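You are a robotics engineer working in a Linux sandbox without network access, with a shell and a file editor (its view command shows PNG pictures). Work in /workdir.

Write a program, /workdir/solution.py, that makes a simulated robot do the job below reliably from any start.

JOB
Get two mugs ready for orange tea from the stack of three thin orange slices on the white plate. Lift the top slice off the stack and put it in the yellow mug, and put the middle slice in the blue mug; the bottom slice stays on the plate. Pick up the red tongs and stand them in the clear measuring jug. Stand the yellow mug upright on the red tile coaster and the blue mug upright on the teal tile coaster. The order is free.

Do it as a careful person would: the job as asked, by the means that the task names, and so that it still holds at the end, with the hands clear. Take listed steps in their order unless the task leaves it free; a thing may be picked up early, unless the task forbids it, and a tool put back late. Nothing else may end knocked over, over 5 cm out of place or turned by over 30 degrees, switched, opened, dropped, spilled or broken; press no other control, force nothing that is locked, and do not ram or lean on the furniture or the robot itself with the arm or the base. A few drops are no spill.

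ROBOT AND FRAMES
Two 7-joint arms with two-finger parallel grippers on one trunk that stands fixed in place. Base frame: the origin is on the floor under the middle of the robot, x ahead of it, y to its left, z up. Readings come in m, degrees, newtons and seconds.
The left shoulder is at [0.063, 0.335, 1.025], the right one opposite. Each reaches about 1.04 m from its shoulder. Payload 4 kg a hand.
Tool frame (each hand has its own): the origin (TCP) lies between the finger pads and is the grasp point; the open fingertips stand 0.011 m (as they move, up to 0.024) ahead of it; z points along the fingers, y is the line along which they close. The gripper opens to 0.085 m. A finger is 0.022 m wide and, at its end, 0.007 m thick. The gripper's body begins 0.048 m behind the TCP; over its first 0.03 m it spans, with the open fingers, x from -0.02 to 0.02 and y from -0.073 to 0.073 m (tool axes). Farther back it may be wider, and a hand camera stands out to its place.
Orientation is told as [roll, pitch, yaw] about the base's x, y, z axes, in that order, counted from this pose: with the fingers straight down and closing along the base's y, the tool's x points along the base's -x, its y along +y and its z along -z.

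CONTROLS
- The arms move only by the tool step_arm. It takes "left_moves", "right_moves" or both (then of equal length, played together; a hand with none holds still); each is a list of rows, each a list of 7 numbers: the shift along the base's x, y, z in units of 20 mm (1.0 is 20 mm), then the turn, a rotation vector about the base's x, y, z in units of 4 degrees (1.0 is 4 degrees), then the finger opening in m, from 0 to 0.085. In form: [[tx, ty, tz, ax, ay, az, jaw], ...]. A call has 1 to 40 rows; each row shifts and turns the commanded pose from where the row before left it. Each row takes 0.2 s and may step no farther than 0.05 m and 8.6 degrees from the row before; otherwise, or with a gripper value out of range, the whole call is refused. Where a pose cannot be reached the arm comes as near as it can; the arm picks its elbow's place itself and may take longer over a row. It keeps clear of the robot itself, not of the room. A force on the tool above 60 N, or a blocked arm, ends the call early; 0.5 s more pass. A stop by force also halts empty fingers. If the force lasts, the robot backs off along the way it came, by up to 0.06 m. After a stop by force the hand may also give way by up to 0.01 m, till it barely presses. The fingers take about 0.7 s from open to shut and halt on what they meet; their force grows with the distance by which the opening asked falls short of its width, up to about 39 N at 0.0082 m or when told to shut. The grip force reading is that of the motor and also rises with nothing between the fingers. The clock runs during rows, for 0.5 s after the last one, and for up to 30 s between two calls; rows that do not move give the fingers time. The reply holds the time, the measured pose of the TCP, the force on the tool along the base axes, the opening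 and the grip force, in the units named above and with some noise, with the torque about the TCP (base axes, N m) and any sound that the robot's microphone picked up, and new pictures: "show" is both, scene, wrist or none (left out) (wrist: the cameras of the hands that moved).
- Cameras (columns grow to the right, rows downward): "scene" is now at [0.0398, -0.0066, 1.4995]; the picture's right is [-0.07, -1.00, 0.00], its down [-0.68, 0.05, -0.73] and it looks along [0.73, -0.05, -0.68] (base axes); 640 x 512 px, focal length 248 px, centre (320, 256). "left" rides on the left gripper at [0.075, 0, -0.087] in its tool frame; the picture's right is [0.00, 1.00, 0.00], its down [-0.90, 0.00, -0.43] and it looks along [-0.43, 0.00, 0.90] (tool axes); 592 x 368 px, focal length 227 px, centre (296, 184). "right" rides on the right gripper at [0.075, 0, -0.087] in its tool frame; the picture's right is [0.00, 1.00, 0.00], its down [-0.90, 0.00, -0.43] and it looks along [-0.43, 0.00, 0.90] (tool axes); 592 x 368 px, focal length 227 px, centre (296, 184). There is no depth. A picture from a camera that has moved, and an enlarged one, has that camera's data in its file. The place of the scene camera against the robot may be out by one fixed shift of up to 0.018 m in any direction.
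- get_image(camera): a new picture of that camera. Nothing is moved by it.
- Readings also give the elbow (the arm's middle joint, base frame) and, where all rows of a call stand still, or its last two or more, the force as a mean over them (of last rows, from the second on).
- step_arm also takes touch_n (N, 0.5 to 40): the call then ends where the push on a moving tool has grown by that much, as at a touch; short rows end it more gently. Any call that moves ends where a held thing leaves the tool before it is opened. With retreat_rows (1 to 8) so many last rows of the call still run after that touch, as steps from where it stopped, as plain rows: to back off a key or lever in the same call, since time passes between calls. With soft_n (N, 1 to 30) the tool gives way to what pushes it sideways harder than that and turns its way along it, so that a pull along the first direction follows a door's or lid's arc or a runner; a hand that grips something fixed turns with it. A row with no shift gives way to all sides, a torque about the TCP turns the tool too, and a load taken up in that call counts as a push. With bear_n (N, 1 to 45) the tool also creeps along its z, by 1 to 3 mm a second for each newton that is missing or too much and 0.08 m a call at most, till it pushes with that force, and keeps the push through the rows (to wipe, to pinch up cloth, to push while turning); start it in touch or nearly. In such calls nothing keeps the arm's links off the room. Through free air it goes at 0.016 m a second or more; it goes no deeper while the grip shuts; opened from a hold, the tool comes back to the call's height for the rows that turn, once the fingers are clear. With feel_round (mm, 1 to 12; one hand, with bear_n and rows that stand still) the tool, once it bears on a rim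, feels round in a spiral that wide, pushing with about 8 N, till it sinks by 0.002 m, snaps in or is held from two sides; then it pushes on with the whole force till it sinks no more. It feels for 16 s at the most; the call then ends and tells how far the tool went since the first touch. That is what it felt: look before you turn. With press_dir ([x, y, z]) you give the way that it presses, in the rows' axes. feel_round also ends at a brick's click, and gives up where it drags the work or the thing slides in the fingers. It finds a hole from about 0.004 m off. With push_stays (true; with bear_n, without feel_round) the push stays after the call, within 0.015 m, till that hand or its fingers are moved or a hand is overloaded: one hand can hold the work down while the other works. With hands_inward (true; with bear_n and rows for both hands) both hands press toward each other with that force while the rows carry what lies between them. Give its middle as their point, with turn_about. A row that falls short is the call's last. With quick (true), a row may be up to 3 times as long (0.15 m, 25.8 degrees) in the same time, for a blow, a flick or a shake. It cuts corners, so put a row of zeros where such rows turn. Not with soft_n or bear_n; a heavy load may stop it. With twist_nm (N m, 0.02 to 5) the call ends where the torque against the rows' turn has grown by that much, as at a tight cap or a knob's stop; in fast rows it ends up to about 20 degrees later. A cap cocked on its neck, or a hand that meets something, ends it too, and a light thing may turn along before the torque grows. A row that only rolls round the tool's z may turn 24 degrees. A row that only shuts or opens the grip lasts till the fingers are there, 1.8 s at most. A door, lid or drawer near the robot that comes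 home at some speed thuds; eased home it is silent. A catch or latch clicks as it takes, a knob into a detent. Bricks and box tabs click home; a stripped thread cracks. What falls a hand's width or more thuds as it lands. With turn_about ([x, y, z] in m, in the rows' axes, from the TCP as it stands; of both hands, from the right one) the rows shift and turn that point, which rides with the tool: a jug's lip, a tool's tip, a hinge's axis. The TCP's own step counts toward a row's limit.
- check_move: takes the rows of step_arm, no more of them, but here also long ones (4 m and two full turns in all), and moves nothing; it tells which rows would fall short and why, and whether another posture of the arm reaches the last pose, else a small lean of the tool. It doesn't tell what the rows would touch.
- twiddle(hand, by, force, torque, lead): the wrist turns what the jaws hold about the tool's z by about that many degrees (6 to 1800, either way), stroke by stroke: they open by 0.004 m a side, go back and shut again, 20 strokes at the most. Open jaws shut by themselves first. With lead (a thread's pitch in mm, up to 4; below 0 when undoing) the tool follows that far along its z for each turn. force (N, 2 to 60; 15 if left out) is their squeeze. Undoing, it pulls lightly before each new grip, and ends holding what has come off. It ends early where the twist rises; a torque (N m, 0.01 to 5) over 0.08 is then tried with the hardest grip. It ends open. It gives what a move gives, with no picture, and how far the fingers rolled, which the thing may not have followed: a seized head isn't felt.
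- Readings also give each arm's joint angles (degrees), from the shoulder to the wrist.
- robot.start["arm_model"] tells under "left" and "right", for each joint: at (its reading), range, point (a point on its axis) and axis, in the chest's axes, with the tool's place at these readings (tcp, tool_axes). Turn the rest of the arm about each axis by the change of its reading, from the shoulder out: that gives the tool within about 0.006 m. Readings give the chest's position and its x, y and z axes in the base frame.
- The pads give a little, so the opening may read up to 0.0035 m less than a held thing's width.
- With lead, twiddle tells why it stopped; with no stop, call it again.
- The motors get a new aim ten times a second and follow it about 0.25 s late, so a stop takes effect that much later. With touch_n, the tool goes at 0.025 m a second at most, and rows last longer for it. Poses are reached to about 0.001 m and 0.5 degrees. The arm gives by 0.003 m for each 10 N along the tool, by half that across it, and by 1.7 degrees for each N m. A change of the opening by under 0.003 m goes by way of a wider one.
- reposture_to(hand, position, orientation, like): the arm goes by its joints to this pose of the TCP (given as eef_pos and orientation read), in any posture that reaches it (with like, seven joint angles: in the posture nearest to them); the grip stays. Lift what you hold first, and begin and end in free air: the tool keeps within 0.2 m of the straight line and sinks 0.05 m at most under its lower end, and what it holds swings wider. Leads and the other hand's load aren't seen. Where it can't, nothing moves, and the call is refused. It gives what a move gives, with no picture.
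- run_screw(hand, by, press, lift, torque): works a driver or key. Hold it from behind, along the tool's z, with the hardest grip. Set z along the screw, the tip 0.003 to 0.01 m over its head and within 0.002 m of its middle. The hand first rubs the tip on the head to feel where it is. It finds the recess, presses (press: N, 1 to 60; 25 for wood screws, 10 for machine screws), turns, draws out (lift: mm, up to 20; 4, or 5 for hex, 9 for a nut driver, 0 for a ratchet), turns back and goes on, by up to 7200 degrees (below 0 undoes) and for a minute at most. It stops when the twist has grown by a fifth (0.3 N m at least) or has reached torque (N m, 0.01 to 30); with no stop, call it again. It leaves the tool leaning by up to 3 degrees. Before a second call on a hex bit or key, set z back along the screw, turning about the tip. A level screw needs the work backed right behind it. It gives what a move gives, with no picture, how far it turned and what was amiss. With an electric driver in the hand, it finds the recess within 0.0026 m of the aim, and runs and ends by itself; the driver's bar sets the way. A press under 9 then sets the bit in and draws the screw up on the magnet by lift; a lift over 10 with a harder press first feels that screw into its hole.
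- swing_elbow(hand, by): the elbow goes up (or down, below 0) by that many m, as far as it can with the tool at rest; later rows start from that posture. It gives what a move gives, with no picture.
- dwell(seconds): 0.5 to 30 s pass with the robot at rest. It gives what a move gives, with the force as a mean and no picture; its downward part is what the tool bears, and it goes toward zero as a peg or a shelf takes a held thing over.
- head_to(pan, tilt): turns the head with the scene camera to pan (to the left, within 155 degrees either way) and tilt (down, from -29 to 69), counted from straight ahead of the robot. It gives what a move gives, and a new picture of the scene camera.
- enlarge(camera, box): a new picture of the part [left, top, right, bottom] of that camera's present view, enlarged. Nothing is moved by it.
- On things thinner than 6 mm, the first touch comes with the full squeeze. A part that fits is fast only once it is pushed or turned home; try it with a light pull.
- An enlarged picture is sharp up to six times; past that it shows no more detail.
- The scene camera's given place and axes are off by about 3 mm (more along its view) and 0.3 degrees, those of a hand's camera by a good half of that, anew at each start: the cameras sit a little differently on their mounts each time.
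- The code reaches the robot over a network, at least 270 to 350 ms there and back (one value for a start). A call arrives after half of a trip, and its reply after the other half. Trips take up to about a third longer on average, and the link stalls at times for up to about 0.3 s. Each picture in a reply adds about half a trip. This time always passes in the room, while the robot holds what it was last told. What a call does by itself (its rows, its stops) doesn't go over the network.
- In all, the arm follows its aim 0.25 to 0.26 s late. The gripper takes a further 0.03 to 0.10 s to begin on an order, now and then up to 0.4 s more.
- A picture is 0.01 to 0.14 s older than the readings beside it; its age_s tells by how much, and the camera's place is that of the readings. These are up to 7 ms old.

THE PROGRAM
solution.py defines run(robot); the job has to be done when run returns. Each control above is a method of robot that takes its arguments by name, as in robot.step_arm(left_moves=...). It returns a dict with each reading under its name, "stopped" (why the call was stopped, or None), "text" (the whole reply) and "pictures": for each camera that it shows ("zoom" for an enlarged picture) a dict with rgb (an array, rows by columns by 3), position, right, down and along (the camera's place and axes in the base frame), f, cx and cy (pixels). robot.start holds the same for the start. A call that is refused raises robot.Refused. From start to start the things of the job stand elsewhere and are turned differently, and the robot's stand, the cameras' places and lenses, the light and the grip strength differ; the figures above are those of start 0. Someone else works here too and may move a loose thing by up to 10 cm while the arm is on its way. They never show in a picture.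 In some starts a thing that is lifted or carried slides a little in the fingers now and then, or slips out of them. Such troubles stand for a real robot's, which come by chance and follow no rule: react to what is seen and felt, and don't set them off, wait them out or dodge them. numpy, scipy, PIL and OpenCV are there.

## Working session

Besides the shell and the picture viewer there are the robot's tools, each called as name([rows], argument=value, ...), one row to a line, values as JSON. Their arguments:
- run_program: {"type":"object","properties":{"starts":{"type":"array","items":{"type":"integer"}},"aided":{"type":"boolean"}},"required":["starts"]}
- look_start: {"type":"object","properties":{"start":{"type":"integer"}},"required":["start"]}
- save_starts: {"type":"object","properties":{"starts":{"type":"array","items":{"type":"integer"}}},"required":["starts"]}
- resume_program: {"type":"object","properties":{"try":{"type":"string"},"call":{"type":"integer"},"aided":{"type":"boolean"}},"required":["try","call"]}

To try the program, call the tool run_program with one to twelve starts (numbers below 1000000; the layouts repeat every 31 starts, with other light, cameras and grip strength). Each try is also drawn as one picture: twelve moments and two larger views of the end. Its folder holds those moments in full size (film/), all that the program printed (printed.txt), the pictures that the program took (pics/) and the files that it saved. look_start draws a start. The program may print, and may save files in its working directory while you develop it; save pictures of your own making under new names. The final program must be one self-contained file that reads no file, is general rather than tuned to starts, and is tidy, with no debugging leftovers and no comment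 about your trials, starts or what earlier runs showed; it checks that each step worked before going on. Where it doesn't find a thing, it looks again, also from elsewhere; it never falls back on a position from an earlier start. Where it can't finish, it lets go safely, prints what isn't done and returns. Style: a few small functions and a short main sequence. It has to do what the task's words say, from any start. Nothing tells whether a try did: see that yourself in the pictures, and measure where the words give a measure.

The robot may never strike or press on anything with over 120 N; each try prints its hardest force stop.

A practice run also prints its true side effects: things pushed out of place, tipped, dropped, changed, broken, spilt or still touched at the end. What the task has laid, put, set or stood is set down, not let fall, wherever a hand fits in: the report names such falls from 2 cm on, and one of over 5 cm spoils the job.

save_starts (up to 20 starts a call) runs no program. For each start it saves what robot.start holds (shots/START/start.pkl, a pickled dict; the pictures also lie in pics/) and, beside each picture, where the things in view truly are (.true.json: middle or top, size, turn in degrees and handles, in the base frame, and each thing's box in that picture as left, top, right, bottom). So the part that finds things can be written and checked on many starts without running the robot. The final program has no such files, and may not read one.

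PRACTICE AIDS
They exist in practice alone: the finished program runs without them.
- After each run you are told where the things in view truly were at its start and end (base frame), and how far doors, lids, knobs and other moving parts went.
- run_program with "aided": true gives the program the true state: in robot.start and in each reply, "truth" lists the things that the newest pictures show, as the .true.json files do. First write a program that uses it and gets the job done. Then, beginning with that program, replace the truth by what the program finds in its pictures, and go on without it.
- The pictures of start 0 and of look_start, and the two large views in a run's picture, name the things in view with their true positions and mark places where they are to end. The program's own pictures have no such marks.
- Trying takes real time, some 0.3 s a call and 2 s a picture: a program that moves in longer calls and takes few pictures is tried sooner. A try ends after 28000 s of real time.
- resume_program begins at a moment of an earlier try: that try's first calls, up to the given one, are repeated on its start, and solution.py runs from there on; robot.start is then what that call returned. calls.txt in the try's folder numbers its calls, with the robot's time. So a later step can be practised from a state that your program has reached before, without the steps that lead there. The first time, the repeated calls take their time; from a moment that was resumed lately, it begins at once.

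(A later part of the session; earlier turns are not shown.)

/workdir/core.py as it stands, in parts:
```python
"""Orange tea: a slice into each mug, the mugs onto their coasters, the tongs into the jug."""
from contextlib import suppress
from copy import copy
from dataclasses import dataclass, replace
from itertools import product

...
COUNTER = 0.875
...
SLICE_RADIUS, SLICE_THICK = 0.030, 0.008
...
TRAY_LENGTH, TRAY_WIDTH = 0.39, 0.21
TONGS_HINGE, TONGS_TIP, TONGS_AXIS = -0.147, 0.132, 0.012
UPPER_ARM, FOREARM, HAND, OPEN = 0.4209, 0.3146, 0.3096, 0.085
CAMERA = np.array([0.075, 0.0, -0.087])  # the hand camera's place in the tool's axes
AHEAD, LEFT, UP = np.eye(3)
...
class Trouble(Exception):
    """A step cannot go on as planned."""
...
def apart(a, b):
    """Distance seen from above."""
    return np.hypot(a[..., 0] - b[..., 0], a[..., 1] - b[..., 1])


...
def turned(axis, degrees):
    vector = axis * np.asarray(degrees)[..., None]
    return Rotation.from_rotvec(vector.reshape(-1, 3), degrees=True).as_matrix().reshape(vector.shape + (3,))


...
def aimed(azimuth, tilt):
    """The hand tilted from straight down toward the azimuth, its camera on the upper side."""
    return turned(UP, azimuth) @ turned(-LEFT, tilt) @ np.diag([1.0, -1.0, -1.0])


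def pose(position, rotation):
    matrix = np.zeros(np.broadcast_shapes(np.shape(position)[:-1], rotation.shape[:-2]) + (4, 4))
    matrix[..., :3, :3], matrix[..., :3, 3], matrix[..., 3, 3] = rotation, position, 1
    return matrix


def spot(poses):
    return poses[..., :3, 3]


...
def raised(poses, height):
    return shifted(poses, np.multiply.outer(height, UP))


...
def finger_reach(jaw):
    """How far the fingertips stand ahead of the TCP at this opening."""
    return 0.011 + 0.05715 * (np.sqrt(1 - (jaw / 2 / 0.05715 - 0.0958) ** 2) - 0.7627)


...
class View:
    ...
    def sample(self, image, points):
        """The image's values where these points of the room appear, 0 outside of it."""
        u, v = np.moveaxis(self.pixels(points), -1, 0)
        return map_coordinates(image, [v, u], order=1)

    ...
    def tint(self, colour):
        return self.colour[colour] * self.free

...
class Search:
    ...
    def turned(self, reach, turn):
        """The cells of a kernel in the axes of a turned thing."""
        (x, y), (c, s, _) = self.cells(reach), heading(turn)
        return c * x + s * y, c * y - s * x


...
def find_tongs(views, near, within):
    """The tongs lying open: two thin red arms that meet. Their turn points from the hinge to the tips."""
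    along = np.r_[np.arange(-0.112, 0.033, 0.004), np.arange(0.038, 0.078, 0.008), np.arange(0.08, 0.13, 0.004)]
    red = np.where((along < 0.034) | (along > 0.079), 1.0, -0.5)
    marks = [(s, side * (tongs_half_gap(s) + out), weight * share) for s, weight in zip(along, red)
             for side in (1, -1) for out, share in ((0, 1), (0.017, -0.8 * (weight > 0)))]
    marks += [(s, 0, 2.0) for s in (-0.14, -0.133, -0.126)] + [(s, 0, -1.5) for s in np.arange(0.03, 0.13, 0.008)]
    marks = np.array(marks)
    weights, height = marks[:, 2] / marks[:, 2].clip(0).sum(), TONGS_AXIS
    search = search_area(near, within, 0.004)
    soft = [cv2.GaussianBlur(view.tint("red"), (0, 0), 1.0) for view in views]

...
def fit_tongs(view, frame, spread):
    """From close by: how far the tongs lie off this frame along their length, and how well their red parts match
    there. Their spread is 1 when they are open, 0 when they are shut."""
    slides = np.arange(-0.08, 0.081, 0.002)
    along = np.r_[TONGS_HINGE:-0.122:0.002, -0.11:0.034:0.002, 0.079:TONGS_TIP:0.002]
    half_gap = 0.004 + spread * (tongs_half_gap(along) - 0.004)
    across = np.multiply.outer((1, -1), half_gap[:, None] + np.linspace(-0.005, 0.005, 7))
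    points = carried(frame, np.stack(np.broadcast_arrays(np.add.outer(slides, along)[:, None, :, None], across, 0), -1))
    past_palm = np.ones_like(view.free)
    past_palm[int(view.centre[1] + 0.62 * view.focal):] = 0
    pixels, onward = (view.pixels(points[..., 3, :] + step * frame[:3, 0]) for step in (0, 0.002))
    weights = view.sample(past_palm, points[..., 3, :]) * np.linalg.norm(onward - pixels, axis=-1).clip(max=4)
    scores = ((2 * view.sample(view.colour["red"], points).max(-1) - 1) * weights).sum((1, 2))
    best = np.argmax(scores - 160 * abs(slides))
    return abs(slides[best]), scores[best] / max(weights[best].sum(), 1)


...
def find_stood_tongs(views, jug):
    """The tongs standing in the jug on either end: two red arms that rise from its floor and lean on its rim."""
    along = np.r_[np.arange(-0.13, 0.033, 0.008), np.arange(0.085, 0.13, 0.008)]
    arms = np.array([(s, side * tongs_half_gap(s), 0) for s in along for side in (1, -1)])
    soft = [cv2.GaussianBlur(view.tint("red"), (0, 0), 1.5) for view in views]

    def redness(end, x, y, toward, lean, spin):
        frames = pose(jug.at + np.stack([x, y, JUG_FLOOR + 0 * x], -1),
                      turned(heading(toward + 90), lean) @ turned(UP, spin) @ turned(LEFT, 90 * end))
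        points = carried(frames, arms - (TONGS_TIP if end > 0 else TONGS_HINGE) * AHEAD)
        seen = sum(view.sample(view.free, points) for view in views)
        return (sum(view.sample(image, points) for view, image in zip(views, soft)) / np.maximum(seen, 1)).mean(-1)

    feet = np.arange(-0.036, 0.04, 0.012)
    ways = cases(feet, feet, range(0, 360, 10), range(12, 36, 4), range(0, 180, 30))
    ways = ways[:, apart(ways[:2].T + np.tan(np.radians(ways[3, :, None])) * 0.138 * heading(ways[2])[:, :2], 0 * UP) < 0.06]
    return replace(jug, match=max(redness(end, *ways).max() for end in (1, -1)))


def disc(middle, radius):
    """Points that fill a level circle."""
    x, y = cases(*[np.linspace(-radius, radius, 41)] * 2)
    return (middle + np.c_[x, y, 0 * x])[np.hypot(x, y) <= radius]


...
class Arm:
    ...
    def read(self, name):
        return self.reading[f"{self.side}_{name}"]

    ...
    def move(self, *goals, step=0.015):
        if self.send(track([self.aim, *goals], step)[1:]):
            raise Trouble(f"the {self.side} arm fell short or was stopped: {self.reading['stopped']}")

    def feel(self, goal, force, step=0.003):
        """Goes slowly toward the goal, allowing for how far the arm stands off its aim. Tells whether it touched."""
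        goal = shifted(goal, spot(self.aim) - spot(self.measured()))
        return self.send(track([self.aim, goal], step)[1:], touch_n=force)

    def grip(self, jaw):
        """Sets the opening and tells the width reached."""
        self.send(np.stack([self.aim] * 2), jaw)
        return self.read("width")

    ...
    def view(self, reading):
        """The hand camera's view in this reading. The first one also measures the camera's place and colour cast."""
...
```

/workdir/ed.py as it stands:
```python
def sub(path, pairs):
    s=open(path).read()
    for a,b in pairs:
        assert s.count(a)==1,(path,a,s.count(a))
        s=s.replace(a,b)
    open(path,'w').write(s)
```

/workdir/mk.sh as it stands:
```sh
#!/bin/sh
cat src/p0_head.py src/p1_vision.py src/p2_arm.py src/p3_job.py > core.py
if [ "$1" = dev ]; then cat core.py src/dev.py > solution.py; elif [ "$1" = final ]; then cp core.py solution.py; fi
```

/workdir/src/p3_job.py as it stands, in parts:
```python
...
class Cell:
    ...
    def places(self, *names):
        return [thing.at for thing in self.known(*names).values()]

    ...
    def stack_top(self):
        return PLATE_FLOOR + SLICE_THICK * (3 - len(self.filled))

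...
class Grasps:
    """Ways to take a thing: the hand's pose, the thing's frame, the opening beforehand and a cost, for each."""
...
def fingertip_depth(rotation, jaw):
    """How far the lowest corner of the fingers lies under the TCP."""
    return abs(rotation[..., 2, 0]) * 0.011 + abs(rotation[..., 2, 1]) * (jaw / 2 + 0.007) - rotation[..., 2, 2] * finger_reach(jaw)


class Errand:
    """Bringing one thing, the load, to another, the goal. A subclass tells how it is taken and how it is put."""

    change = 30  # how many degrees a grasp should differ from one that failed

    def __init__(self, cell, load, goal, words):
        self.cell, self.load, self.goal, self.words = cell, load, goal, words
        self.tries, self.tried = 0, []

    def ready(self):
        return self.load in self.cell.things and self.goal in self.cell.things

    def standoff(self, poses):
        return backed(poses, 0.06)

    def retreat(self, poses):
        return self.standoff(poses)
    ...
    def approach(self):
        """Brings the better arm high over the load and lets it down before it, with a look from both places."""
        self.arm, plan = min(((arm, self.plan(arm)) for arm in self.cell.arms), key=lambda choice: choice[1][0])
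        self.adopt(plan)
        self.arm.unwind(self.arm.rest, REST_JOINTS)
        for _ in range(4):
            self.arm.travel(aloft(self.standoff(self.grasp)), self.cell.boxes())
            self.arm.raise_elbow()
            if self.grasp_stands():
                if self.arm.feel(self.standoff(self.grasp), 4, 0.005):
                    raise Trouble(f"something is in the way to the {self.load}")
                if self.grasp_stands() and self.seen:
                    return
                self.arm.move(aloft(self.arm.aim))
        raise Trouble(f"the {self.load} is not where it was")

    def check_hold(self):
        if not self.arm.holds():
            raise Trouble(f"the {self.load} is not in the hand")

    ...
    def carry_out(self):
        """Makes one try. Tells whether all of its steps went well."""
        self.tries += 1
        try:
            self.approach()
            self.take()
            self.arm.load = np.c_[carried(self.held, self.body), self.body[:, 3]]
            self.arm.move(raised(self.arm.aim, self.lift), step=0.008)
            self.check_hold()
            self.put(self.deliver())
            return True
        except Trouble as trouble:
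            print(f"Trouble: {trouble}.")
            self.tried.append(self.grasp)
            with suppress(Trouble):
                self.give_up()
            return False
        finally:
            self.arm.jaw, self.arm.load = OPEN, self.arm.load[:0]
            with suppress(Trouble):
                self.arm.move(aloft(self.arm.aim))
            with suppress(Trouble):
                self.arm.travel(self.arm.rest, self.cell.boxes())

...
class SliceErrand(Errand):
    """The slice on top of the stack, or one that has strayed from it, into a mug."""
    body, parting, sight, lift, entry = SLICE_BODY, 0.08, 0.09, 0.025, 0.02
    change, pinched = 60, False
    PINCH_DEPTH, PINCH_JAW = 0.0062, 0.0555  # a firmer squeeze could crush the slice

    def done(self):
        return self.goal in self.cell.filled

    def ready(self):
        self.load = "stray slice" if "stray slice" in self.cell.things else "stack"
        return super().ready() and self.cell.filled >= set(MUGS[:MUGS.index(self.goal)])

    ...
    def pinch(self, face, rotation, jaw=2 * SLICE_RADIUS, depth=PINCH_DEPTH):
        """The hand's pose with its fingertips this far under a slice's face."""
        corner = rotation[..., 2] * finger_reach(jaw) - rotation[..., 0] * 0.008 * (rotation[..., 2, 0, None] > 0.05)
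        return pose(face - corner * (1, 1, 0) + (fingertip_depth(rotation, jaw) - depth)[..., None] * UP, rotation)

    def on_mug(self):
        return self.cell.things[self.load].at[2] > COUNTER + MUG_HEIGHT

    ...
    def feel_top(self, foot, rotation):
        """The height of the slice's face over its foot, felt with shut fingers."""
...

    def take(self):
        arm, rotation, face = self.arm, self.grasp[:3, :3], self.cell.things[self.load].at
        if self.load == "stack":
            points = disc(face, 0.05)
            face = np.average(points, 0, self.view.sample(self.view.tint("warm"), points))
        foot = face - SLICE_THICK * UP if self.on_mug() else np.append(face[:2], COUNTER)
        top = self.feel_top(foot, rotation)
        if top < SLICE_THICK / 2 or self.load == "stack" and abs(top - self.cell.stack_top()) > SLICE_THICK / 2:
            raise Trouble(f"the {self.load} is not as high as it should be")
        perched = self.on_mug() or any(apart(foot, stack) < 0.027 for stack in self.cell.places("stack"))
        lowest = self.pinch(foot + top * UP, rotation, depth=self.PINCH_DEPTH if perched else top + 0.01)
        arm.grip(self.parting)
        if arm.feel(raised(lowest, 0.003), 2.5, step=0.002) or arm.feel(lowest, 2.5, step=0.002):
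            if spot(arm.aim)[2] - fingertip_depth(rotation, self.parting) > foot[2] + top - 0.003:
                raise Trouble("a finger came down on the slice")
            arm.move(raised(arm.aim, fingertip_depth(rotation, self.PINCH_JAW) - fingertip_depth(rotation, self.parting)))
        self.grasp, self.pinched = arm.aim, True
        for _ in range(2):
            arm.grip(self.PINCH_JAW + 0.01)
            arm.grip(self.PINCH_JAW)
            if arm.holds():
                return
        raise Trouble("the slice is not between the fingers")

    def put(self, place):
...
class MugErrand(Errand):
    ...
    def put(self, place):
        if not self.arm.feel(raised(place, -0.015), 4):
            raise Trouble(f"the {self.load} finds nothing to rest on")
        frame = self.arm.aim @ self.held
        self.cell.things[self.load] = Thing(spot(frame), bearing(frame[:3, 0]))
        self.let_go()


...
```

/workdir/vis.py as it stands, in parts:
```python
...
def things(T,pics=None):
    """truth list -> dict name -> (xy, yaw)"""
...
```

```bash
cd /workdir && python3 - <<'E'
from ed import sub
sub('src/p0_head.py',[
('''"""Orange tea: a slice into each mug, the mugs onto their coasters, the tongs into the jug."""''',
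'''"""Orange tea: a slice into each mug, the mugs onto their coasters, the tongs into the jug.

The hand cameras survey the counter. Then one errand at a time is planned and carried out by sight and touch, and a
new survey tells what is left to do. The main sequence is `run`, at the end.
"""'''),
('''TONGS_HINGE, TONGS_TIP, TONGS_AXIS = -0.147, 0.132, 0.012
''','''TONGS_HINGE, TONGS_TIP, TONGS_AXIS = -0.147, 0.132, 0.012  # the ends, counted from the middle; the height when lying
BARE_FROM, BARE_TO = 0.034, 0.079  # the stretch of the tongs' arms that is not red
'''),
])
sub('src/p1_vision.py',[
("(along < 0.034) | (along > 0.079)","(along < BARE_FROM) | (along > BARE_TO)"),
("-0.11:0.034:0.002, 0.079:TONGS_TIP:0.002","-0.11:BARE_FROM:0.002, BARE_TO:TONGS_TIP:0.002"),
("np.r_[np.arange(-0.13, 0.033, 0.008), np.arange(0.085, 0.13, 0.008)]","np.r_[-0.13:BARE_FROM:0.008, BARE_TO + 0.006:TONGS_TIP:0.008]"),
("np.r_[np.arange(-0.112, 0.033, 0.004), np.arange(0.038, 0.078, 0.008), np.arange(0.08, 0.13, 0.004)]","np.r_[-0.112:BARE_FROM:0.004, BARE_FROM + 0.004:BARE_TO - 0.002:0.008, BARE_TO + 0.001:0.13:0.004]"),
])
sub('src/p3_job.py',[
('''    """Bringing one thing, the load, to another, the goal. A subclass tells how it is taken and how it is put."""

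    change = 30  # how many degrees a grasp should differ from one that failed
''','''    """Bringing one thing, the load, to another, the goal. A subclass tells how it is taken and how it is put."""
    body: np.ndarray  # the load as balls
    parting: float  # the opening that lets it go
    lift: float  # how far it goes straight up when taken
    entry: float  # how far it comes straight down when put
    sight: float  # how far before the goal the hand stops for a look
    change = 30  # by how many degrees a grasp should differ from one that failed
'''),
('''raise Trouble(f"the {self.load} is not where it was")''','''raise Trouble(f"the hand camera does not find the {self.load}")'''),
('''raise Trouble(f"the {self.load} is not in the hand")''','''raise Trouble(f"the hand has lost the {self.load}")'''),
('''        except Trouble as trouble:
            print(f"Trouble: {trouble}.")''','''        except (Trouble, self.cell.robot.Refused) as trouble:
            print(f"Trouble: {trouble}.")'''),
('''    change, pinched = 60, False
''','''    change = 60
    pinched = False  # whether the fingers have been round a slice
'''),
('''    def take(self):
        arm, rotation, face = self.arm, self.grasp[:3, :3], self.cell.things[self.load].at
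        if self.load == "stack":
            points = disc(face, 0.05)
            face = np.average(points, 0, self.view.sample(self.view.tint("warm"), points))
        foot = face - SLICE_THICK * UP if self.on_mug() else np.append(face[:2], COUNTER)
        top = self.feel_top(foot, rotation)
        if top < SLICE_THICK / 2 or self.load == "stack" and abs(top - self.cell.stack_top()) > SLICE_THICK / 2:
            raise Trouble(f"the {self.load} is not as high as it should be")
        perched = self.on_mug() or any(apart(foot, stack) < 0.027 for stack in self.cell.places("stack"))
        lowest = self.pinch(foot + top * UP, rotation, depth=self.PINCH_DEPTH if perched else top + 0.01)
        arm.grip(self.parting)
        if arm.feel(raised(lowest, 0.003), 2.5, step=0.002) or arm.feel(lowest, 2.5, step=0.002):
            if spot(arm.aim)[2] - fingertip_depth(rotation, self.parting) > foot[2] + top - 0.003:
                raise Trouble("a finger came down on the slice")
            arm.move(raised(arm.aim, fingertip_depth(rotation, self.PINCH_JAW) - fingertip_depth(rotation, self.parting)))
        self.grasp, self.pinched = arm.aim, True
''','''    def lower_fingers(self, face, rotation, depth):
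        """Lets the open fingers down beside the slice. Where they touch down, they rise by what they gain in shutting."""
        arm, lowest = self.arm, self.pinch(face, rotation, depth=depth)
        arm.grip(self.parting)
        if arm.feel(raised(lowest, 0.003), 2.5, step=0.002) or arm.feel(lowest, 2.5, step=0.002):
            if spot(arm.aim)[2] - fingertip_depth(rotation, self.parting) > face[2] - 0.003:
                raise Trouble("a finger came down on the slice")
            arm.move(raised(arm.aim, fingertip_depth(rotation, self.PINCH_JAW) - fingertip_depth(rotation, self.parting)))

    def foot(self):
        """The place under the slice's middle, on the counter or on a mug's rim."""
        face = self.cell.things[self.load].at
        if self.load == "stack":
            points = disc(face, 0.05)
            face = np.average(points, 0, self.view.sample(self.view.tint("warm"), points))
        return face - SLICE_THICK * UP if self.on_mug() else np.append(face[:2], COUNTER)

    def take(self):
        arm, rotation, foot = self.arm, self.grasp[:3, :3], self.foot()
        top = self.feel_top(foot, rotation)
        if top < SLICE_THICK / 2 or self.load == "stack" and abs(top - self.cell.stack_top()) > SLICE_THICK / 2:
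            raise Trouble(f"the {self.load} is not as high as it should be")
        perched = self.on_mug() or any(apart(foot, stack) < 0.027 for stack in self.cell.places("stack"))
        self.lower_fingers(foot + top * UP, rotation, self.PINCH_DEPTH if perched else top + 0.01)
        self.grasp, self.pinched = arm.aim, True
'''),
])
E
python3 - <<'E'
import numpy as np
BARE_FROM, BARE_TO, TONGS_TIP=.034,.079,.132
for a,b in ((np.r_[np.arange(-0.13, 0.033, 0.008), np.arange(0.085, 0.13, 0.008)],np.r_[-0.13:BARE_FROM:0.008, BARE_TO + 0.006:TONGS_TIP:0.008]),(np.r_[np.arange(-0.112, 0.033, 0.004), np.arange(0.038, 0.078, 0.008), np.arange(0.08, 0.13, 0.004)],np.r_[-0.112:BARE_FROM:0.004, BARE_FROM + 0.004:BARE_TO - 0.002:0.008, BARE_TO + 0.001:0.13:0.004])):
    print(len(a),len(b),len(a)==len(b) and abs(a-b).max())
E
./mk.sh dev; awk 'length>125' core.py | wc -l; awk 'length>130' core.py; python3 -m pyflakes core.py 2>&1 | head; wc -l core.py; python3 - <<'E'
import ast,re
s=open('/workdir/core.py').read(); t=ast.parse(s)
names=[n.name for n in ast.walk(t) if isinstance(n,(ast.FunctionDef,ast.ClassDef))]+re.findall(r'\b[A-Z][A-Z_]{2,}\b',s)
print([n for n in set(names) if len(re.findall(r'\b'+n+r'\b',s))<2])
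print(sorted([(n.end_lineno-n.lineno+1,n.name) for n in ast.walk(t) if isinstance(n,ast.FunctionDef)])[-12:])
E
```

```text
27 27 0.0
55 55 6.938893903907228e-18
8
    return abs(rotation[..., 2, 0]) * 0.011 + abs(rotation[..., 2, 1]) * (jaw / 2 + 0.007) - rotation[..., 2, 2] * finger_reach(jaw)
        return Grasps(self.pinch(face, aimed(azimuth, tilt)), pose(face, turned(UP, azimuth)), np.full(len(tilt), self.parting), costs)
python3.13: No module named pyflakes
1333 core.py
['__post_init__', 'WARP_INVERSE_MAP', 'BORDER_REPLICATE', 'INTER_LINEAR']
[(15, 'plan'), (16, 'deliver'), (17, 'camera_shift'), (17, 'find'), (17, 'find_stood_tongs'), (17, 'tour'), (18, 'find_jug'), (18, 'grasps'), (19, 'find_mug'), (23, 'carry_out'), (23, 'limits'), (29, 'find_tongs')]
```

```bash
cd /workdir && python3 - <<'E'
from ed import sub
sub('src/p3_job.py',[
('''    return abs(rotation[..., 2, 0]) * 0.011 + abs(rotation[..., 2, 1]) * (jaw / 2 + 0.007) - rotation[..., 2, 2] * finger_reach(jaw)
''','''    x, y, z = np.moveaxis(rotation[..., 2, :], -1, 0)
    return abs(x) * 0.011 + abs(y) * (jaw / 2 + 0.007) - z * finger_reach(jaw)
'''),
('''        return Grasps(self.pinch(face, aimed(azimuth, tilt)), pose(face, turned(UP, azimuth)), np.full(len(tilt), self.parting), costs)
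''','''        poses = self.pinch(face, aimed(azimuth, tilt))
        return Grasps(poses, pose(face, turned(UP, azimuth)), np.full(len(tilt), self.parting), costs)
'''),
])
E
./mk.sh dev; python3 tq.py 3 9 | cut -c1-150
```

```text
3 stack yellow r 0.4 az   0 t  0 r  30 | az   0 t  0 r  30 rise 0.14 len 0.54 xmin 0.55 | J2 43 J3 13 J5 12 J6 32 J7 75 gap 0.25 clear 0.025 0.000 1.9
3 stack blue m r 0.4 az   0 t  0 r -15 | az   0 t  0 r -15 rise 0.08 len 0.37 xmin 0.56 | J2 45 J3 22 J5 13 J6 32 J7 19 gap 0.24 clear 0.021 0.000 1.7
3 blue m teal c r 0.7 az -12 t 35 r  -0 | az -28 t 35 r   0 rise 0.00 len 0.37 xmin 0.64 | J2 52 J3 9 J5 55 J6 30 J7 91 gap 0.21 clear 0.032 0.007 1.2
3 yellow red co r 0.2 az  84 t 35 r   0 | az  80 t 35 r   0 rise 0.00 len 0.14 xmin 0.60 | J2 52 J3 54 J5 25 J6 30 J7 80 gap 0.22 clear 0.032 0.007 1.
3 tongs jug l 2.6 az -72 t 25 r   0 | az  75 t 48 r 180 rise 0.29 len 0.39 xmin 0.46 HINGE roll 0 | J2 39 J3 42 J5 53 J6 29 J7 90 gap 0.12 clear 0.034
9 stack yellow r 0.7 az   0 t  0 r -45 | az  45 t 24 r  -0 rise 0.08 len 0.70 xmin 0.57 | J2 57 J3 29 J5 23 J6 31 J7 34 gap 0.24 clear 0.025 -0.000 1.
9 stack blue m r 0.4 az   0 t  0 r   0 | az   0 t  0 r   0 rise 0.08 len 0.36 xmin 0.48 | J2 37 J3 23 J5 13 J6 31 J7 53 gap 0.25 clear 0.021 -0.002 1.
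9 yellow red co r 0.6 az  24 t 35 r   0 | az  16 t 35 r   0 rise 0.00 len 0.47 xmin 0.62 | J2 59 J3 27 J5 43 J6 28 J7 60 gap 0.20 clear 0.026 0.001 1.
9 blue m teal c l 0.2 az  12 t 35 r   0 | az  17 t 35 r   0 rise 0.00 len 0.32 xmin 0.58 | J2 52 J3 12 J5 50 J6 30 J7 101 gap 0.22 clear 0.032 0.007 1
9 tongs jug l 2.3 az   5 t 25 r  -0 | az  90 t 48 r-180 rise 0.29 len 0.51 xmin 0.53 tips roll 0 | J2 36 J3 23 J5 55 J6 30 J7 89 gap 0.15 clear 0.024 
```

run_program(starts=[109,110,112,124,125,128,132,135,136,137,138,139], aided=true)

```text
start 109: the program ran to its end; ended at 459 s after 148 calls; force stops 0; side effects: none; picture: runs/033_start109/film.png
truly, at the start (base frame, m): orange slice middle [0.593, -0.31, 0.9], turned 90.0 degrees; mug middle [0.527, 0.213, 0.92], turned -4.0 degrees; orange slice middle [0.593, -0.31, 0.892], turned 90.0 degrees; mug middle [0.573, -0.046, 0.92], turned 175.0 degrees; tongs middle [0.771, 0.381, 0.89], turned 67.0 degrees; measuring jug middle [0.482, 0.432, 0.947], turned 91.0 degrees; tile coaster middle [0.835, 0.03, 0.879], turned 119.0 degrees; tile coaster middle [0.818, -0.12, 0.879], turned 68.0 degrees; orange slice middle [0.593, -0.31, 0.884], turned 90.0 degrees; fruit plate middle [0.61, -0.28, 0.884], turned 90.0 degrees
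truly, at the end (base frame, m): orange slice middle [0.833, 0.031, 0.893], turned 95.0 degrees; mug middle [0.851, 0.031, 0.928], turned 0.0 degrees; mug middle [0.8, -0.116, 0.928], turned 171.0 degrees; tongs middle [0.496, 0.455, 1.008], turned -90.0 degrees; measuring jug middle [0.482, 0.431, 0.947], turned 91.0 degrees; tile coaster middle [0.835, 0.03, 0.879], turned 119.0 degrees; tile coaster middle [0.818, -0.12, 0.879], turned 67.0 degrees; coffee bag middle [0.62, -0.94, 0.937], turned 75.0 degrees; repellent bottle middle [0.58, 0.685, 0.953], turned 16.0 degrees; candle jar lid middle [0.675, 0.67, 0.97], turned 90.0 degrees; hand gel bottle middle [0.585, 0.61, 0.975], turned -18.0 degrees; citronella candle jar middle [0.675, 0.67, 0.925], turned 90.0 degrees; tea tin lid middle [0.652, 0.59, 0.948], turned 90.0 degrees; tea tin middle [0.652, 0.59, 0.914], turned 90.0 degrees; rattan tray middle [0.72, 0.64, 0.902], turned -180.0 degrees
truly, parts that move: plate drawer slides from 0 (shut) to 425 (open) mm: 0 at the start, 0 to 0 on the way, 0 at the end; linen top drawer slides from 0 (shut) to 425 (open) mm: 0 at the start, 0 to 0 on the way, 0 at the end
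Not done: nothing

start 110: the program ran to its end; ended at 446 s after 148 calls; force stops 0; side effects: none; picture: runs/033_start110/film.png
truly, at the start (base frame, m): orange slice middle [0.56, -0.442, 0.9], turned 90.0 degrees; mug middle [0.509, -0.049, 0.92], turned -173.0 degrees; orange slice middle [0.56, -0.442, 0.892], turned 90.0 degrees; mug middle [0.481, -0.181, 0.92], turned -96.0 degrees; tongs middle [0.825, 0.187, 0.89], turned -95.0 degrees; measuring jug middle [0.503, 0.153, 0.947], turned -146.0 degrees; tile coaster middle [0.711, 0.084, 0.879], turned 9.0 degrees; tile coaster middle [0.691, -0.052, 0.879], turned 77.0 degrees
truly, at the end (base frame, m): mug middle [0.693, 0.083, 0.928], turned -177.0 degrees; orange slice middle [0.687, -0.052, 0.893], turned 116.0 degrees; mug middle [0.693, -0.068, 0.928], turned -68.0 degrees; tongs middle [0.502, 0.121, 1.012], turned 97.0 degrees; measuring jug middle [0.503, 0.153, 0.947], turned -146.0 degrees; tile coaster middle [0.711, 0.084, 0.879], turned 10.0 degrees; tile coaster middle [0.691, -0.052, 0.879], turned 77.0 degrees; coffee bag middle [0.62, -0.99, 0.937], turned 75.0 degrees; repellent bottle middle [0.58, 0.635, 0.953], turned 16.0 degrees; candle jar lid middle [0.675, 0.62, 0.97], turned 90.0 degrees; hand gel bottle middle [0.585, 0.56, 0.975], turned -18.0 degrees; citronella candle jar middle [0.675, 0.62, 0.925], turned 90.0 degrees; tea tin lid middle [0.652, 0.54, 0.948], turned 90.0 degrees
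truly, parts that move: cutlery top drawer slides from 0 (shut) to 425 (open) mm: 0 at the start, 0 to 0 on the way, 0 at the end; plate drawer slides from 0 (shut) to 425 (open) mm: 0 at the start, 0 to 0 on the way, 0 at the end
Not done: nothing

start 112: the program ran to its end; ended at 443 s after 148 calls; force stops 0; side effects: none; picture: runs/033_start112/film.png
truly, at the start (base frame, m): orange slice middle [0.669, -0.36, 0.9], turned 90.0 degrees; mug middle [0.57, 0.07, 0.92], turned -173.0 degrees; orange slice middle [0.669, -0.36, 0.892], turned 90.0 degrees; mug middle [0.477, -0.203, 0.92], turned -61.0 degrees; tongs middle [0.773, 0.303, 0.89], turned -46.0 degrees; measuring jug middle [0.567, 0.226, 0.947], turned 100.0 degrees; tile coaster middle [0.799, -0.09, 0.879], turned 158.0 degrees; tile coaster middle [0.887, -0.254, 0.879], turned -166.0 degrees
truly, at the end (base frame, m): mug middle [0.782, -0.09, 0.928], turned 179.0 degrees; mug middle [0.904, -0.262, 0.928], turned -29.0 degrees; tongs middle [0.601, 0.238, 1.008], turned -119.0 degrees; measuring jug middle [0.568, 0.226, 0.947], turned 100.0 degrees; tile coaster middle [0.799, -0.09, 0.879], turned 158.0 degrees; tile coaster middle [0.887, -0.254, 0.879], turned -166.0 degrees; coffee bag middle [0.62, -0.99, 0.937], turned 75.0 degrees; repellent bottle middle [0.58, 0.635, 0.953], turned 16.0 degrees; candle jar lid middle [0.675, 0.62, 0.97], turned 90.0 degrees; hand gel bottle middle [0.585, 0.56, 0.975], turned -18.0 degrees; citronella candle jar middle [0.675, 0.62, 0.925], turned 90.0 degrees; tea tin lid middle [0.652, 0.54, 0.948], turned 90.0 degrees
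truly, parts that move: plate drawer slides from 0 (shut) to 425 (open) mm: 0 at the start, 0 to 0 on the way, 0 at the end; cutlery top drawer slides from 0 (shut) to 425 (open) mm: 0 at the start, 0 to 0 on the way, 0 at the end
Not done: nothing

start 124: the program ran to its end; ended at 457 s after 148 calls; force stops 0; side effects: none; picture: runs/033_start124/film.png
truly, at the start (base frame, m): orange slice middle [0.56, -0.431, 0.9], turned 90.0 degrees; mug middle [0.49, -0.004, 0.92], turned -19.0 degrees; orange slice middle [0.56, -0.431, 0.892], turned 90.0 degrees; mug middle [0.498, -0.174, 0.92], turned -103.0 degrees; tongs middle [0.776, 0.157, 0.89], turned 16.0 degrees; measuring jug middle [0.505, 0.231, 0.947], turned 120.0 degrees; tile coaster middle [0.848, -0.088, 0.879], turned 41.0 degrees; tile coaster middle [0.648, -0.089, 0.879], turned 79.0 degrees
truly, at the end (base frame, m): mug middle [0.865, -0.089, 0.928], turned 1.0 degrees; mug middle [0.643, -0.107, 0.928], turned -99.0 degrees; tongs middle [0.542, 0.244, 1.009], turned -119.0 degrees; measuring jug middle [0.505, 0.231, 0.947], turned 120.0 degrees; tile coaster middle [0.848, -0.088, 0.879], turned 41.0 degrees; tile coaster middle [0.648, -0.089, 0.879], turned 79.0 degrees; coffee bag middle [0.62, -0.99, 0.937], turned 75.0 degrees; repellent bottle middle [0.58, 0.635, 0.953], turned 16.0 degrees; candle jar lid middle [0.675, 0.62, 0.97], turned 90.0 degrees; hand gel bottle middle [0.585, 0.56, 0.975], turned -18.0 degrees; citronella candle jar middle [0.675, 0.62, 0.925], turned 90.0 degrees; tea tin lid middle [0.652, 0.54, 0.948], turned 90.0 degrees
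truly, parts that move: cutlery top drawer slides from 0 (shut) to 425 (open) mm: 0 at the start, 0 to 0 on the way, 0 at the end; plate drawer slides from 0 (shut) to 425 (open) mm: 0 at the start, 0 to 0 on the way, 0 at the end; linen top drawer slides from 0 (shut) to 425 (open) mm: 0 at the start, 0 to 0 on the way, 0 at the end
Not done: nothing

start 125: the program ran to its end; ended at 444 s after 148 calls; force stops 0; side effects: none; picture: runs/033_start125/film.png
truly, at the start (base frame, m): orange slice middle [0.56, -0.27, 0.9], turned 90.0 degrees; mug middle [0.632, 0.03, 0.92], turned 42.0 degrees; orange slice middle [0.56, -0.27, 0.892], turned 90.0 degrees; mug middle [0.487, -0.009, 0.92], turned 83.0 degrees; tongs middle [0.642, 0.285, 0.89], turned 90.0 degrees; measuring jug middle [0.48, 0.386, 0.947], turned -112.0 degrees; tile coaster middle [0.751, 0.236, 0.879], turned -95.0 degrees; tile coaster middle [0.768, -0.148, 0.879], turned -84.0 degrees; orange slice middle [0.56, -0.27, 0.884], turned 90.0 degrees; fruit plate middle [0.577, -0.24, 0.884], turned 90.0 degrees
truly, at the end (base frame, m): orange slice middle [0.751, 0.233, 0.893], turned 92.0 degrees; mug middle [0.763, 0.246, 0.928], turned 46.0 degrees; mug middle [0.773, -0.131, 0.928], turned 71.0 degrees; tongs middle [0.513, 0.379, 1.006], turned -61.0 degrees; measuring jug middle [0.48, 0.386, 0.947], turned -112.0 degrees; tile coaster middle [0.751, 0.236, 0.879], turned -95.0 degrees; tile coaster middle [0.768, -0.148, 0.879], turned -84.0 degrees; coffee bag middle [0.62, -0.94, 0.937], turned 75.0 degrees; repellent bottle middle [0.58, 0.685, 0.953], turned 16.0 degrees; candle jar lid middle [0.675, 0.67, 0.97], turned 90.0 degrees;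 hand gel bottle middle [0.585, 0.61, 0.975], turned -18.0 degrees; citronella candle jar middle [0.675, 0.67, 0.925], turned 90.0 degrees; tea tin lid middle [0.652, 0.59, 0.948], turned 90.0 degrees; tea tin middle [0.652, 0.59, 0.914], turned 90.0 degrees; rattan tray middle [0.72, 0.64, 0.902], turned -180.0 degrees
truly, parts that move: plate drawer slides from 0 (shut) to 425 (open) mm: 0 at the start, 0 to 0 on the way, 0 at the end; linen top drawer slides from 0 (shut) to 425 (open) mm: 0 at the start, 0 to 0 on the way, 0 at the end
Not done: nothing

start 128: the program ran to its end; ended at 450 s after 148 calls; force stops 0; side effects: none; picture: runs/033_start128/film.png
truly, at the start (base frame, m): orange slice middle [0.698, -0.46, 0.9], turned 90.0 degrees; mug middle [0.597, -0.015, 0.92], turned 71.0 degrees; orange slice middle [0.698, -0.46, 0.892], turned 90.0 degrees; mug middle [0.624, -0.163, 0.92], turned 170.0 degrees; tongs middle [0.983, 0.226, 0.89], turned -146.0 degrees; measuring jug middle [0.515, 0.227, 0.947], turned -108.0 degrees; tile coaster middle [0.932, -0.098, 0.879], turned 156.0 degrees; tile coaster middle [0.978, -0.225, 0.879], turned -97.0 degrees
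truly, at the end (base frame, m): mug middle [0.948, -0.094, 0.928], turned 14.0 degrees; mug middle [0.959, -0.225, 0.928], turned 179.0 degrees; tongs middle [0.542, 0.215, 1.006], turned -72.0 degrees; measuring jug middle [0.514, 0.227, 0.947], turned -108.0 degrees; tile coaster middle [0.932, -0.098, 0.879], turned 156.0 degrees; tile coaster middle [0.978, -0.225, 0.879], turned -97.0 degrees; coffee bag middle [0.62, -1.09, 0.937], turned 75.0 degrees; repellent bottle middle [0.58, 0.535, 0.953], turned 16.0 degrees; candle jar lid middle [0.675, 0.52, 0.97], turned 90.0 degrees
truly, parts that move: plate drawer slides from 0 (shut) to 425 (open) mm: 0 at the start, 0 to 0 on the way, 0 at the end; cutlery top drawer slides from 0 (shut) to 425 (open) mm: 0 at the start, 0 to 0 on the way, 0 at the end
Not done: nothing

start 132: the program ran to its end; ended at 462 s after 150 calls; force stops 0; side effects: slice broken; picture: runs/033_start132/film.png
truly, at the start (base frame, m): orange slice middle [0.503, -0.41, 0.9], turned 90.0 degrees; mug middle [0.45, 0.008, 0.92], turned 90.0 degrees; orange slice middle [0.503, -0.41, 0.892], turned 90.0 degrees; mug middle [0.49, -0.137, 0.92], turned -114.0 degrees; tongs middle [0.788, 0.313, 0.89], turned -154.0 degrees; measuring jug middle [0.466, 0.187, 0.947], turned 75.0 degrees; tile coaster middle [0.818, -0.044, 0.879], turned -116.0 degrees; tile coaster middle [0.659, -0.042, 0.879], turned 32.0 degrees; fruit plate middle [0.52, -0.38, 0.884], turned 90.0 degrees
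truly, at the end (base frame, m): orange slice middle [0.818, -0.045, 0.893], turned 38.0 degrees; mug middle [0.831, -0.033, 0.928], turned 42.0 degrees; orange slice middle [0.66, -0.042, 0.893], turned 94.0 degrees; mug middle [0.654, -0.059, 0.928], turned -110.0 degrees; tongs middle [0.472, 0.207, 1.006], turned 48.0 degrees; measuring jug middle [0.465, 0.187, 0.947], turned 75.0 degrees; tile coaster middle [0.818, -0.044, 0.879], turned -116.0 degrees; tile coaster middle [0.659, -0.042, 0.879], turned 32.0 degrees; coffee bag middle [0.62, -1.04, 0.937], turned 75.0 degrees; repellent bottle middle [0.58, 0.585, 0.953], turned 16.0 degrees; candle jar lid middle [0.675, 0.57, 0.97], turned 90.0 degrees; hand gel bottle middle [0.585, 0.51, 0.975], turned -18.0 degrees; citronella candle jar middle [0.675, 0.57, 0.925], turned 90.0 degrees
truly, parts that move: plate drawer slides from 0 (shut) to 425 (open) mm: 0 at the start, 0 to 0 on the way, 0 at the end; cutlery top drawer slides from 0 (shut) to 425 (open) mm: 0 at the start, 0 to 0 on the way, 0 at the end
Not done: nothing

start 135: the program ran to its end; ended at 453 s after 148 calls; force stops 0; side effects: none; picture: runs/033_start135/film.png
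truly, at the start (base frame, m): orange slice middle [0.652, -0.36, 0.9], turned 90.0 degrees; mug middle [0.468, 0.12, 0.92], turned -163.0 degrees; orange slice middle [0.652, -0.36, 0.892], turned 90.0 degrees; mug middle [0.553, -0.1, 0.92], turned 128.0 degrees; tongs middle [0.792, 0.147, 0.89], turned 95.0 degrees; measuring jug middle [0.57, 0.299, 0.947], turned -137.0 degrees; tile coaster middle [0.897, 0.127, 0.879], turned 106.0 degrees; tile coaster middle [0.93, -0.009, 0.879], turned -56.0 degrees
truly, at the end (base frame, m): orange slice middle [0.896, 0.127, 0.893], turned 70.0 degrees; mug middle [0.878, 0.128, 0.928], turned 178.0 degrees; mug middle [0.937, 0.005, 0.928], turned 64.0 degrees; tongs middle [0.613, 0.296, 1.006], turned -43.0 degrees; measuring jug middle [0.57, 0.299, 0.947], turned -137.0 degrees; tile coaster middle [0.897, 0.127, 0.879], turned 106.0 degrees; tile coaster middle [0.93, -0.009, 0.879], turned -56.0 degrees; coffee bag middle [0.62, -0.99, 0.937], turned 75.0 degrees; repellent bottle middle [0.58, 0.635, 0.953], turned 16.0 degrees; candle jar lid middle [0.675, 0.62, 0.97], turned 90.0 degrees; hand gel bottle middle [0.585, 0.56, 0.975], turned -18.0 degrees; citronella candle jar middle [0.675, 0.62, 0.925], turned 90.0 degrees; tea tin lid middle [0.652, 0.54, 0.948], turned 90.0 degrees
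truly, parts that move: plate drawer slides from 0 (shut) to 425 (open) mm: 0 at the start, 0 to 0 on the way, 0 at the end; cutlery top drawer slides from 0 (shut) to 425 (open) mm: 0 at the start, 0 to 0 on the way, 0 at the end; linen top drawer slides from 0 (shut) to 425 (open) mm: 0 at the start, 0 to 0 on the way, 0 at the end
Not done: nothing

start 136: the program ran to its end; ended at 525 s after 172 calls; force stops 0; side effects: tile was pushed out of place; picture: runs/033_start136/film.png
truly, at the start (base frame, m): orange slice middle [0.515, -0.36, 0.9], turned 90.0 degrees; mug middle [0.478, 0.142, 0.92], turned -89.0 degrees; orange slice middle [0.515, -0.36, 0.892], turned 90.0 degrees; mug middle [0.543, -0.09, 0.92], turned -162.0 degrees; tongs middle [0.73, 0.268, 0.89], turned -53.0 degrees; measuring jug middle [0.47, 0.345, 0.947], turned -110.0 degrees; tile coaster middle [0.843, 0.063, 0.879], turned -4.0 degrees; tile coaster middle [0.768, -0.114, 0.879], turned 76.0 degrees; fruit plate middle [0.532, -0.33, 0.884], turned 90.0 degrees
truly, at the end (base frame, m): orange slice middle [0.84, 0.062, 0.893], turned 28.0 degrees; mug middle [0.826, 0.052, 0.928], turned -145.0 degrees; mug middle [0.835, -0.135, 0.928], turned -156.0 degrees; tongs middle [0.467, 0.32, 1.009], turned 102.0 degrees; measuring jug middle [0.47, 0.346, 0.947], turned -109.0 degrees; tile coaster middle [0.843, 0.063, 0.879], turned -4.0 degrees; tile coaster middle [0.85, -0.128, 0.879], turned 76.0 degrees; coffee bag middle [0.62, -0.99, 0.937], turned 75.0 degrees; repellent bottle middle [0.58, 0.635, 0.953], turned 16.0 degrees; candle jar lid middle [0.675, 0.62, 0.97], turned 90.0 degrees; hand gel bottle middle [0.585, 0.56,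 0.975], turned -18.0 degrees; citronella candle jar middle [0.675, 0.62, 0.925], turned 90.0 degrees; tea tin lid middle [0.652, 0.54, 0.948], turned 90.0 degrees
truly, parts that move: plate drawer slides from 0 (shut) to 425 (open) mm: 0 at the start, 0 to 0 on the way, 0 at the end; cutlery top drawer slides from 0 (shut) to 425 (open) mm: 0 at the start, 0 to 0 on the way, 0 at the end; linen top drawer slides from 0 (shut) to 425 (open) mm: 0 at the start, 0 to 0 on the way, 0 at the end
Not done: nothing

start 137: the program ran to its end; ended at 451 s after 147 calls; force stops 0; side effects: none; picture: runs/033_start137/film.png
truly, at the start (base frame, m): orange slice middle [0.494, -0.41, 0.9], turned 90.0 degrees; mug middle [0.473, 0.079, 0.92], turned -127.0 degrees; orange slice middle [0.494, -0.41, 0.892], turned 90.0 degrees; mug middle [0.446, -0.142, 0.92], turned -93.0 degrees; tongs middle [0.669, 0.25, 0.89], turned -69.0 degrees; measuring jug middle [0.481, 0.281, 0.947], turned -138.0 degrees; tile coaster middle [0.755, 0.038, 0.879], turned -124.0 degrees; tile coaster middle [0.567, -0.096, 0.879], turned 178.0 degrees; fruit plate middle [0.511, -0.38, 0.884], turned 90.0 degrees
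truly, at the end (base frame, m): orange slice middle [0.754, 0.037, 0.893], turned 69.0 degrees; mug middle [0.739, 0.029, 0.928], turned -151.0 degrees; mug middle [0.565, -0.117, 0.928], turned -97.0 degrees; tongs middle [0.487, 0.251, 1.009], turned 105.0 degrees; measuring jug middle [0.481, 0.281, 0.947], turned -138.0 degrees; tile coaster middle [0.755, 0.038, 0.879], turned -124.0 degrees; tile coaster middle [0.567, -0.096, 0.879], turned 178.0 degrees; coffee bag middle [0.62, -1.04, 0.937], turned 75.0 degrees; repellent bottle middle [0.58, 0.585, 0.953], turned 16.0 degrees; candle jar lid middle [0.675, 0.57, 0.97], turned 90.0 degrees; hand gel bottle middle [0.585, 0.51, 0.975], turned -18.0 degrees; citronella candle jar middle [0.675, 0.57, 0.925], turned 90.0 degrees
truly, parts that move: plate drawer slides from 0 (shut) to 425 (open) mm: 0 at the start, 0 to 0 on the way, 0 at the end; cutlery top drawer slides from 0 (shut) to 425 (open) mm: 0 at the start, 0 to 0 on the way, 0 at the end
Not done: nothing

start 138: the program ran to its end; ended at 441 s after 148 calls; force stops 0; side effects: none; picture: runs/033_start138/film.png
truly, at the start (base frame, m): orange slice middle [0.717, -0.41, 0.9], turned 90.0 degrees; mug middle [0.511, -0.016, 0.92], turned -24.0 degrees; orange slice middle [0.717, -0.41, 0.892], turned 90.0 degrees; mug middle [0.674, -0.111, 0.92], turned 89.0 degrees; tongs middle [0.891, 0.092, 0.89], turned -70.0 degrees; measuring jug middle [0.653, 0.291, 0.947], turned 58.0 degrees; tile coaster middle [0.708, 0.081, 0.879], turned 91.0 degrees; tile coaster middle [0.944, -0.138, 0.879], turned 144.0 degrees
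truly, at the end (base frame, m): mug middle [0.721, 0.074, 0.928], turned -24.0 degrees; mug middle [0.959, -0.128, 0.928], turned 37.0 degrees; tongs middle [0.684, 0.269, 1.008], turned -172.0 degrees; measuring jug middle [0.653, 0.291, 0.947], turned 58.0 degrees; tile coaster middle [0.708, 0.081, 0.879], turned 91.0 degrees; tile coaster middle [0.944, -0.138, 0.879], turned 144.0 degrees; coffee bag middle [0.62, -1.04, 0.937], turned 75.0 degrees; repellent bottle middle [0.58, 0.585, 0.953], turned 16.0 degrees; candle jar lid middle [0.675, 0.57, 0.97], turned 90.0 degrees; hand gel bottle middle [0.585, 0.51, 0.975], turned -18.0 degrees; citronella candle jar middle [0.675, 0.57, 0.925], turned 90.0 degrees
truly, parts that move: plate drawer slides from 0 (shut) to 425 (open) mm: 0 at the start, 0 to 0 on the way, 0 at the end; cutlery top drawer slides from 0 (shut) to 425 (open) mm: 0 at the start, 0 to 0 on the way, 0 at the end; linen top drawer slides from 0 (shut) to 425 (open) mm: 0 at the start, 0 to 0 on the way, 0 at the end
Not done: nothing

start 139: the program ran to its end; ended at 447 s after 148 calls; force stops 0; side effects: none; picture: runs/033_start139/film.png
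truly, at the start (base frame, m): orange slice middle [0.56, -0.332, 0.9], turned 90.0 degrees; mug middle [0.531, 0.154, 0.92], turned -7.0 degrees; orange slice middle [0.56, -0.332, 0.892], turned 90.0 degrees; mug middle [0.446, -0.08, 0.92], turned -87.0 degrees; tongs middle [0.717, 0.426, 0.89], turned 107.0 degrees; measuring jug middle [0.517, 0.408, 0.947], turned -70.0 degrees; tile coaster middle [0.77, 0.092, 0.879], turned -48.0 degrees; tile coaster middle [0.857, -0.055, 0.879], turned -162.0 degrees; fruit plate middle [0.577, -0.302, 0.884], turned 90.0 degrees
truly, at the end (base frame, m): orange slice middle [0.768, 0.092, 0.893], turned 98.0 degrees; mug middle [0.785, 0.092, 0.928], turned 1.0 degrees; mug middle [0.838, -0.064, 0.928], turned -155.0 degrees; tongs middle [0.516, 0.383, 1.009], turned 117.0 degrees; measuring jug middle [0.516, 0.409, 0.947], turned -70.0 degrees; tile coaster middle [0.77, 0.092, 0.879], turned -48.0 degrees; tile coaster middle [0.857, -0.055, 0.879], turned -162.0 degrees; repellent bottle middle [0.58, 0.735, 0.953], turned 16.0 degrees; coffee bag middle [0.62, -0.89, 0.937], turned 75.0 degrees; candle jar lid middle [0.675, 0.72, 0.97], turned 90.0 degrees; hand gel bottle middle [0.585, 0.66, 0.975], turned -18.0 degrees; citronella candle jar middle [0.675, 0.72, 0.925], turned 90.0 degrees; tea tin lid middle [0.652, 0.64, 0.948], turned 90.0 degrees; tea tin middle [0.652, 0.64, 0.914], turned 90.0 degrees; rattan tray middle [0.72, 0.69, 0.902], turned -180.0 degrees; wrapped papaya gift soap middle [0.79, -0.91, 0.885], turned -165.0 degrees
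truly, parts that move: cutlery top drawer slides from 0 (shut) to 425 (open) mm: 0 at the start, 0 to 0 on the way, 0 at the end; plate drawer slides from 0 (shut) to 425 (open) mm: 0 at the start, 0 to 0 on the way, 0 at the end
Not done: nothing
```

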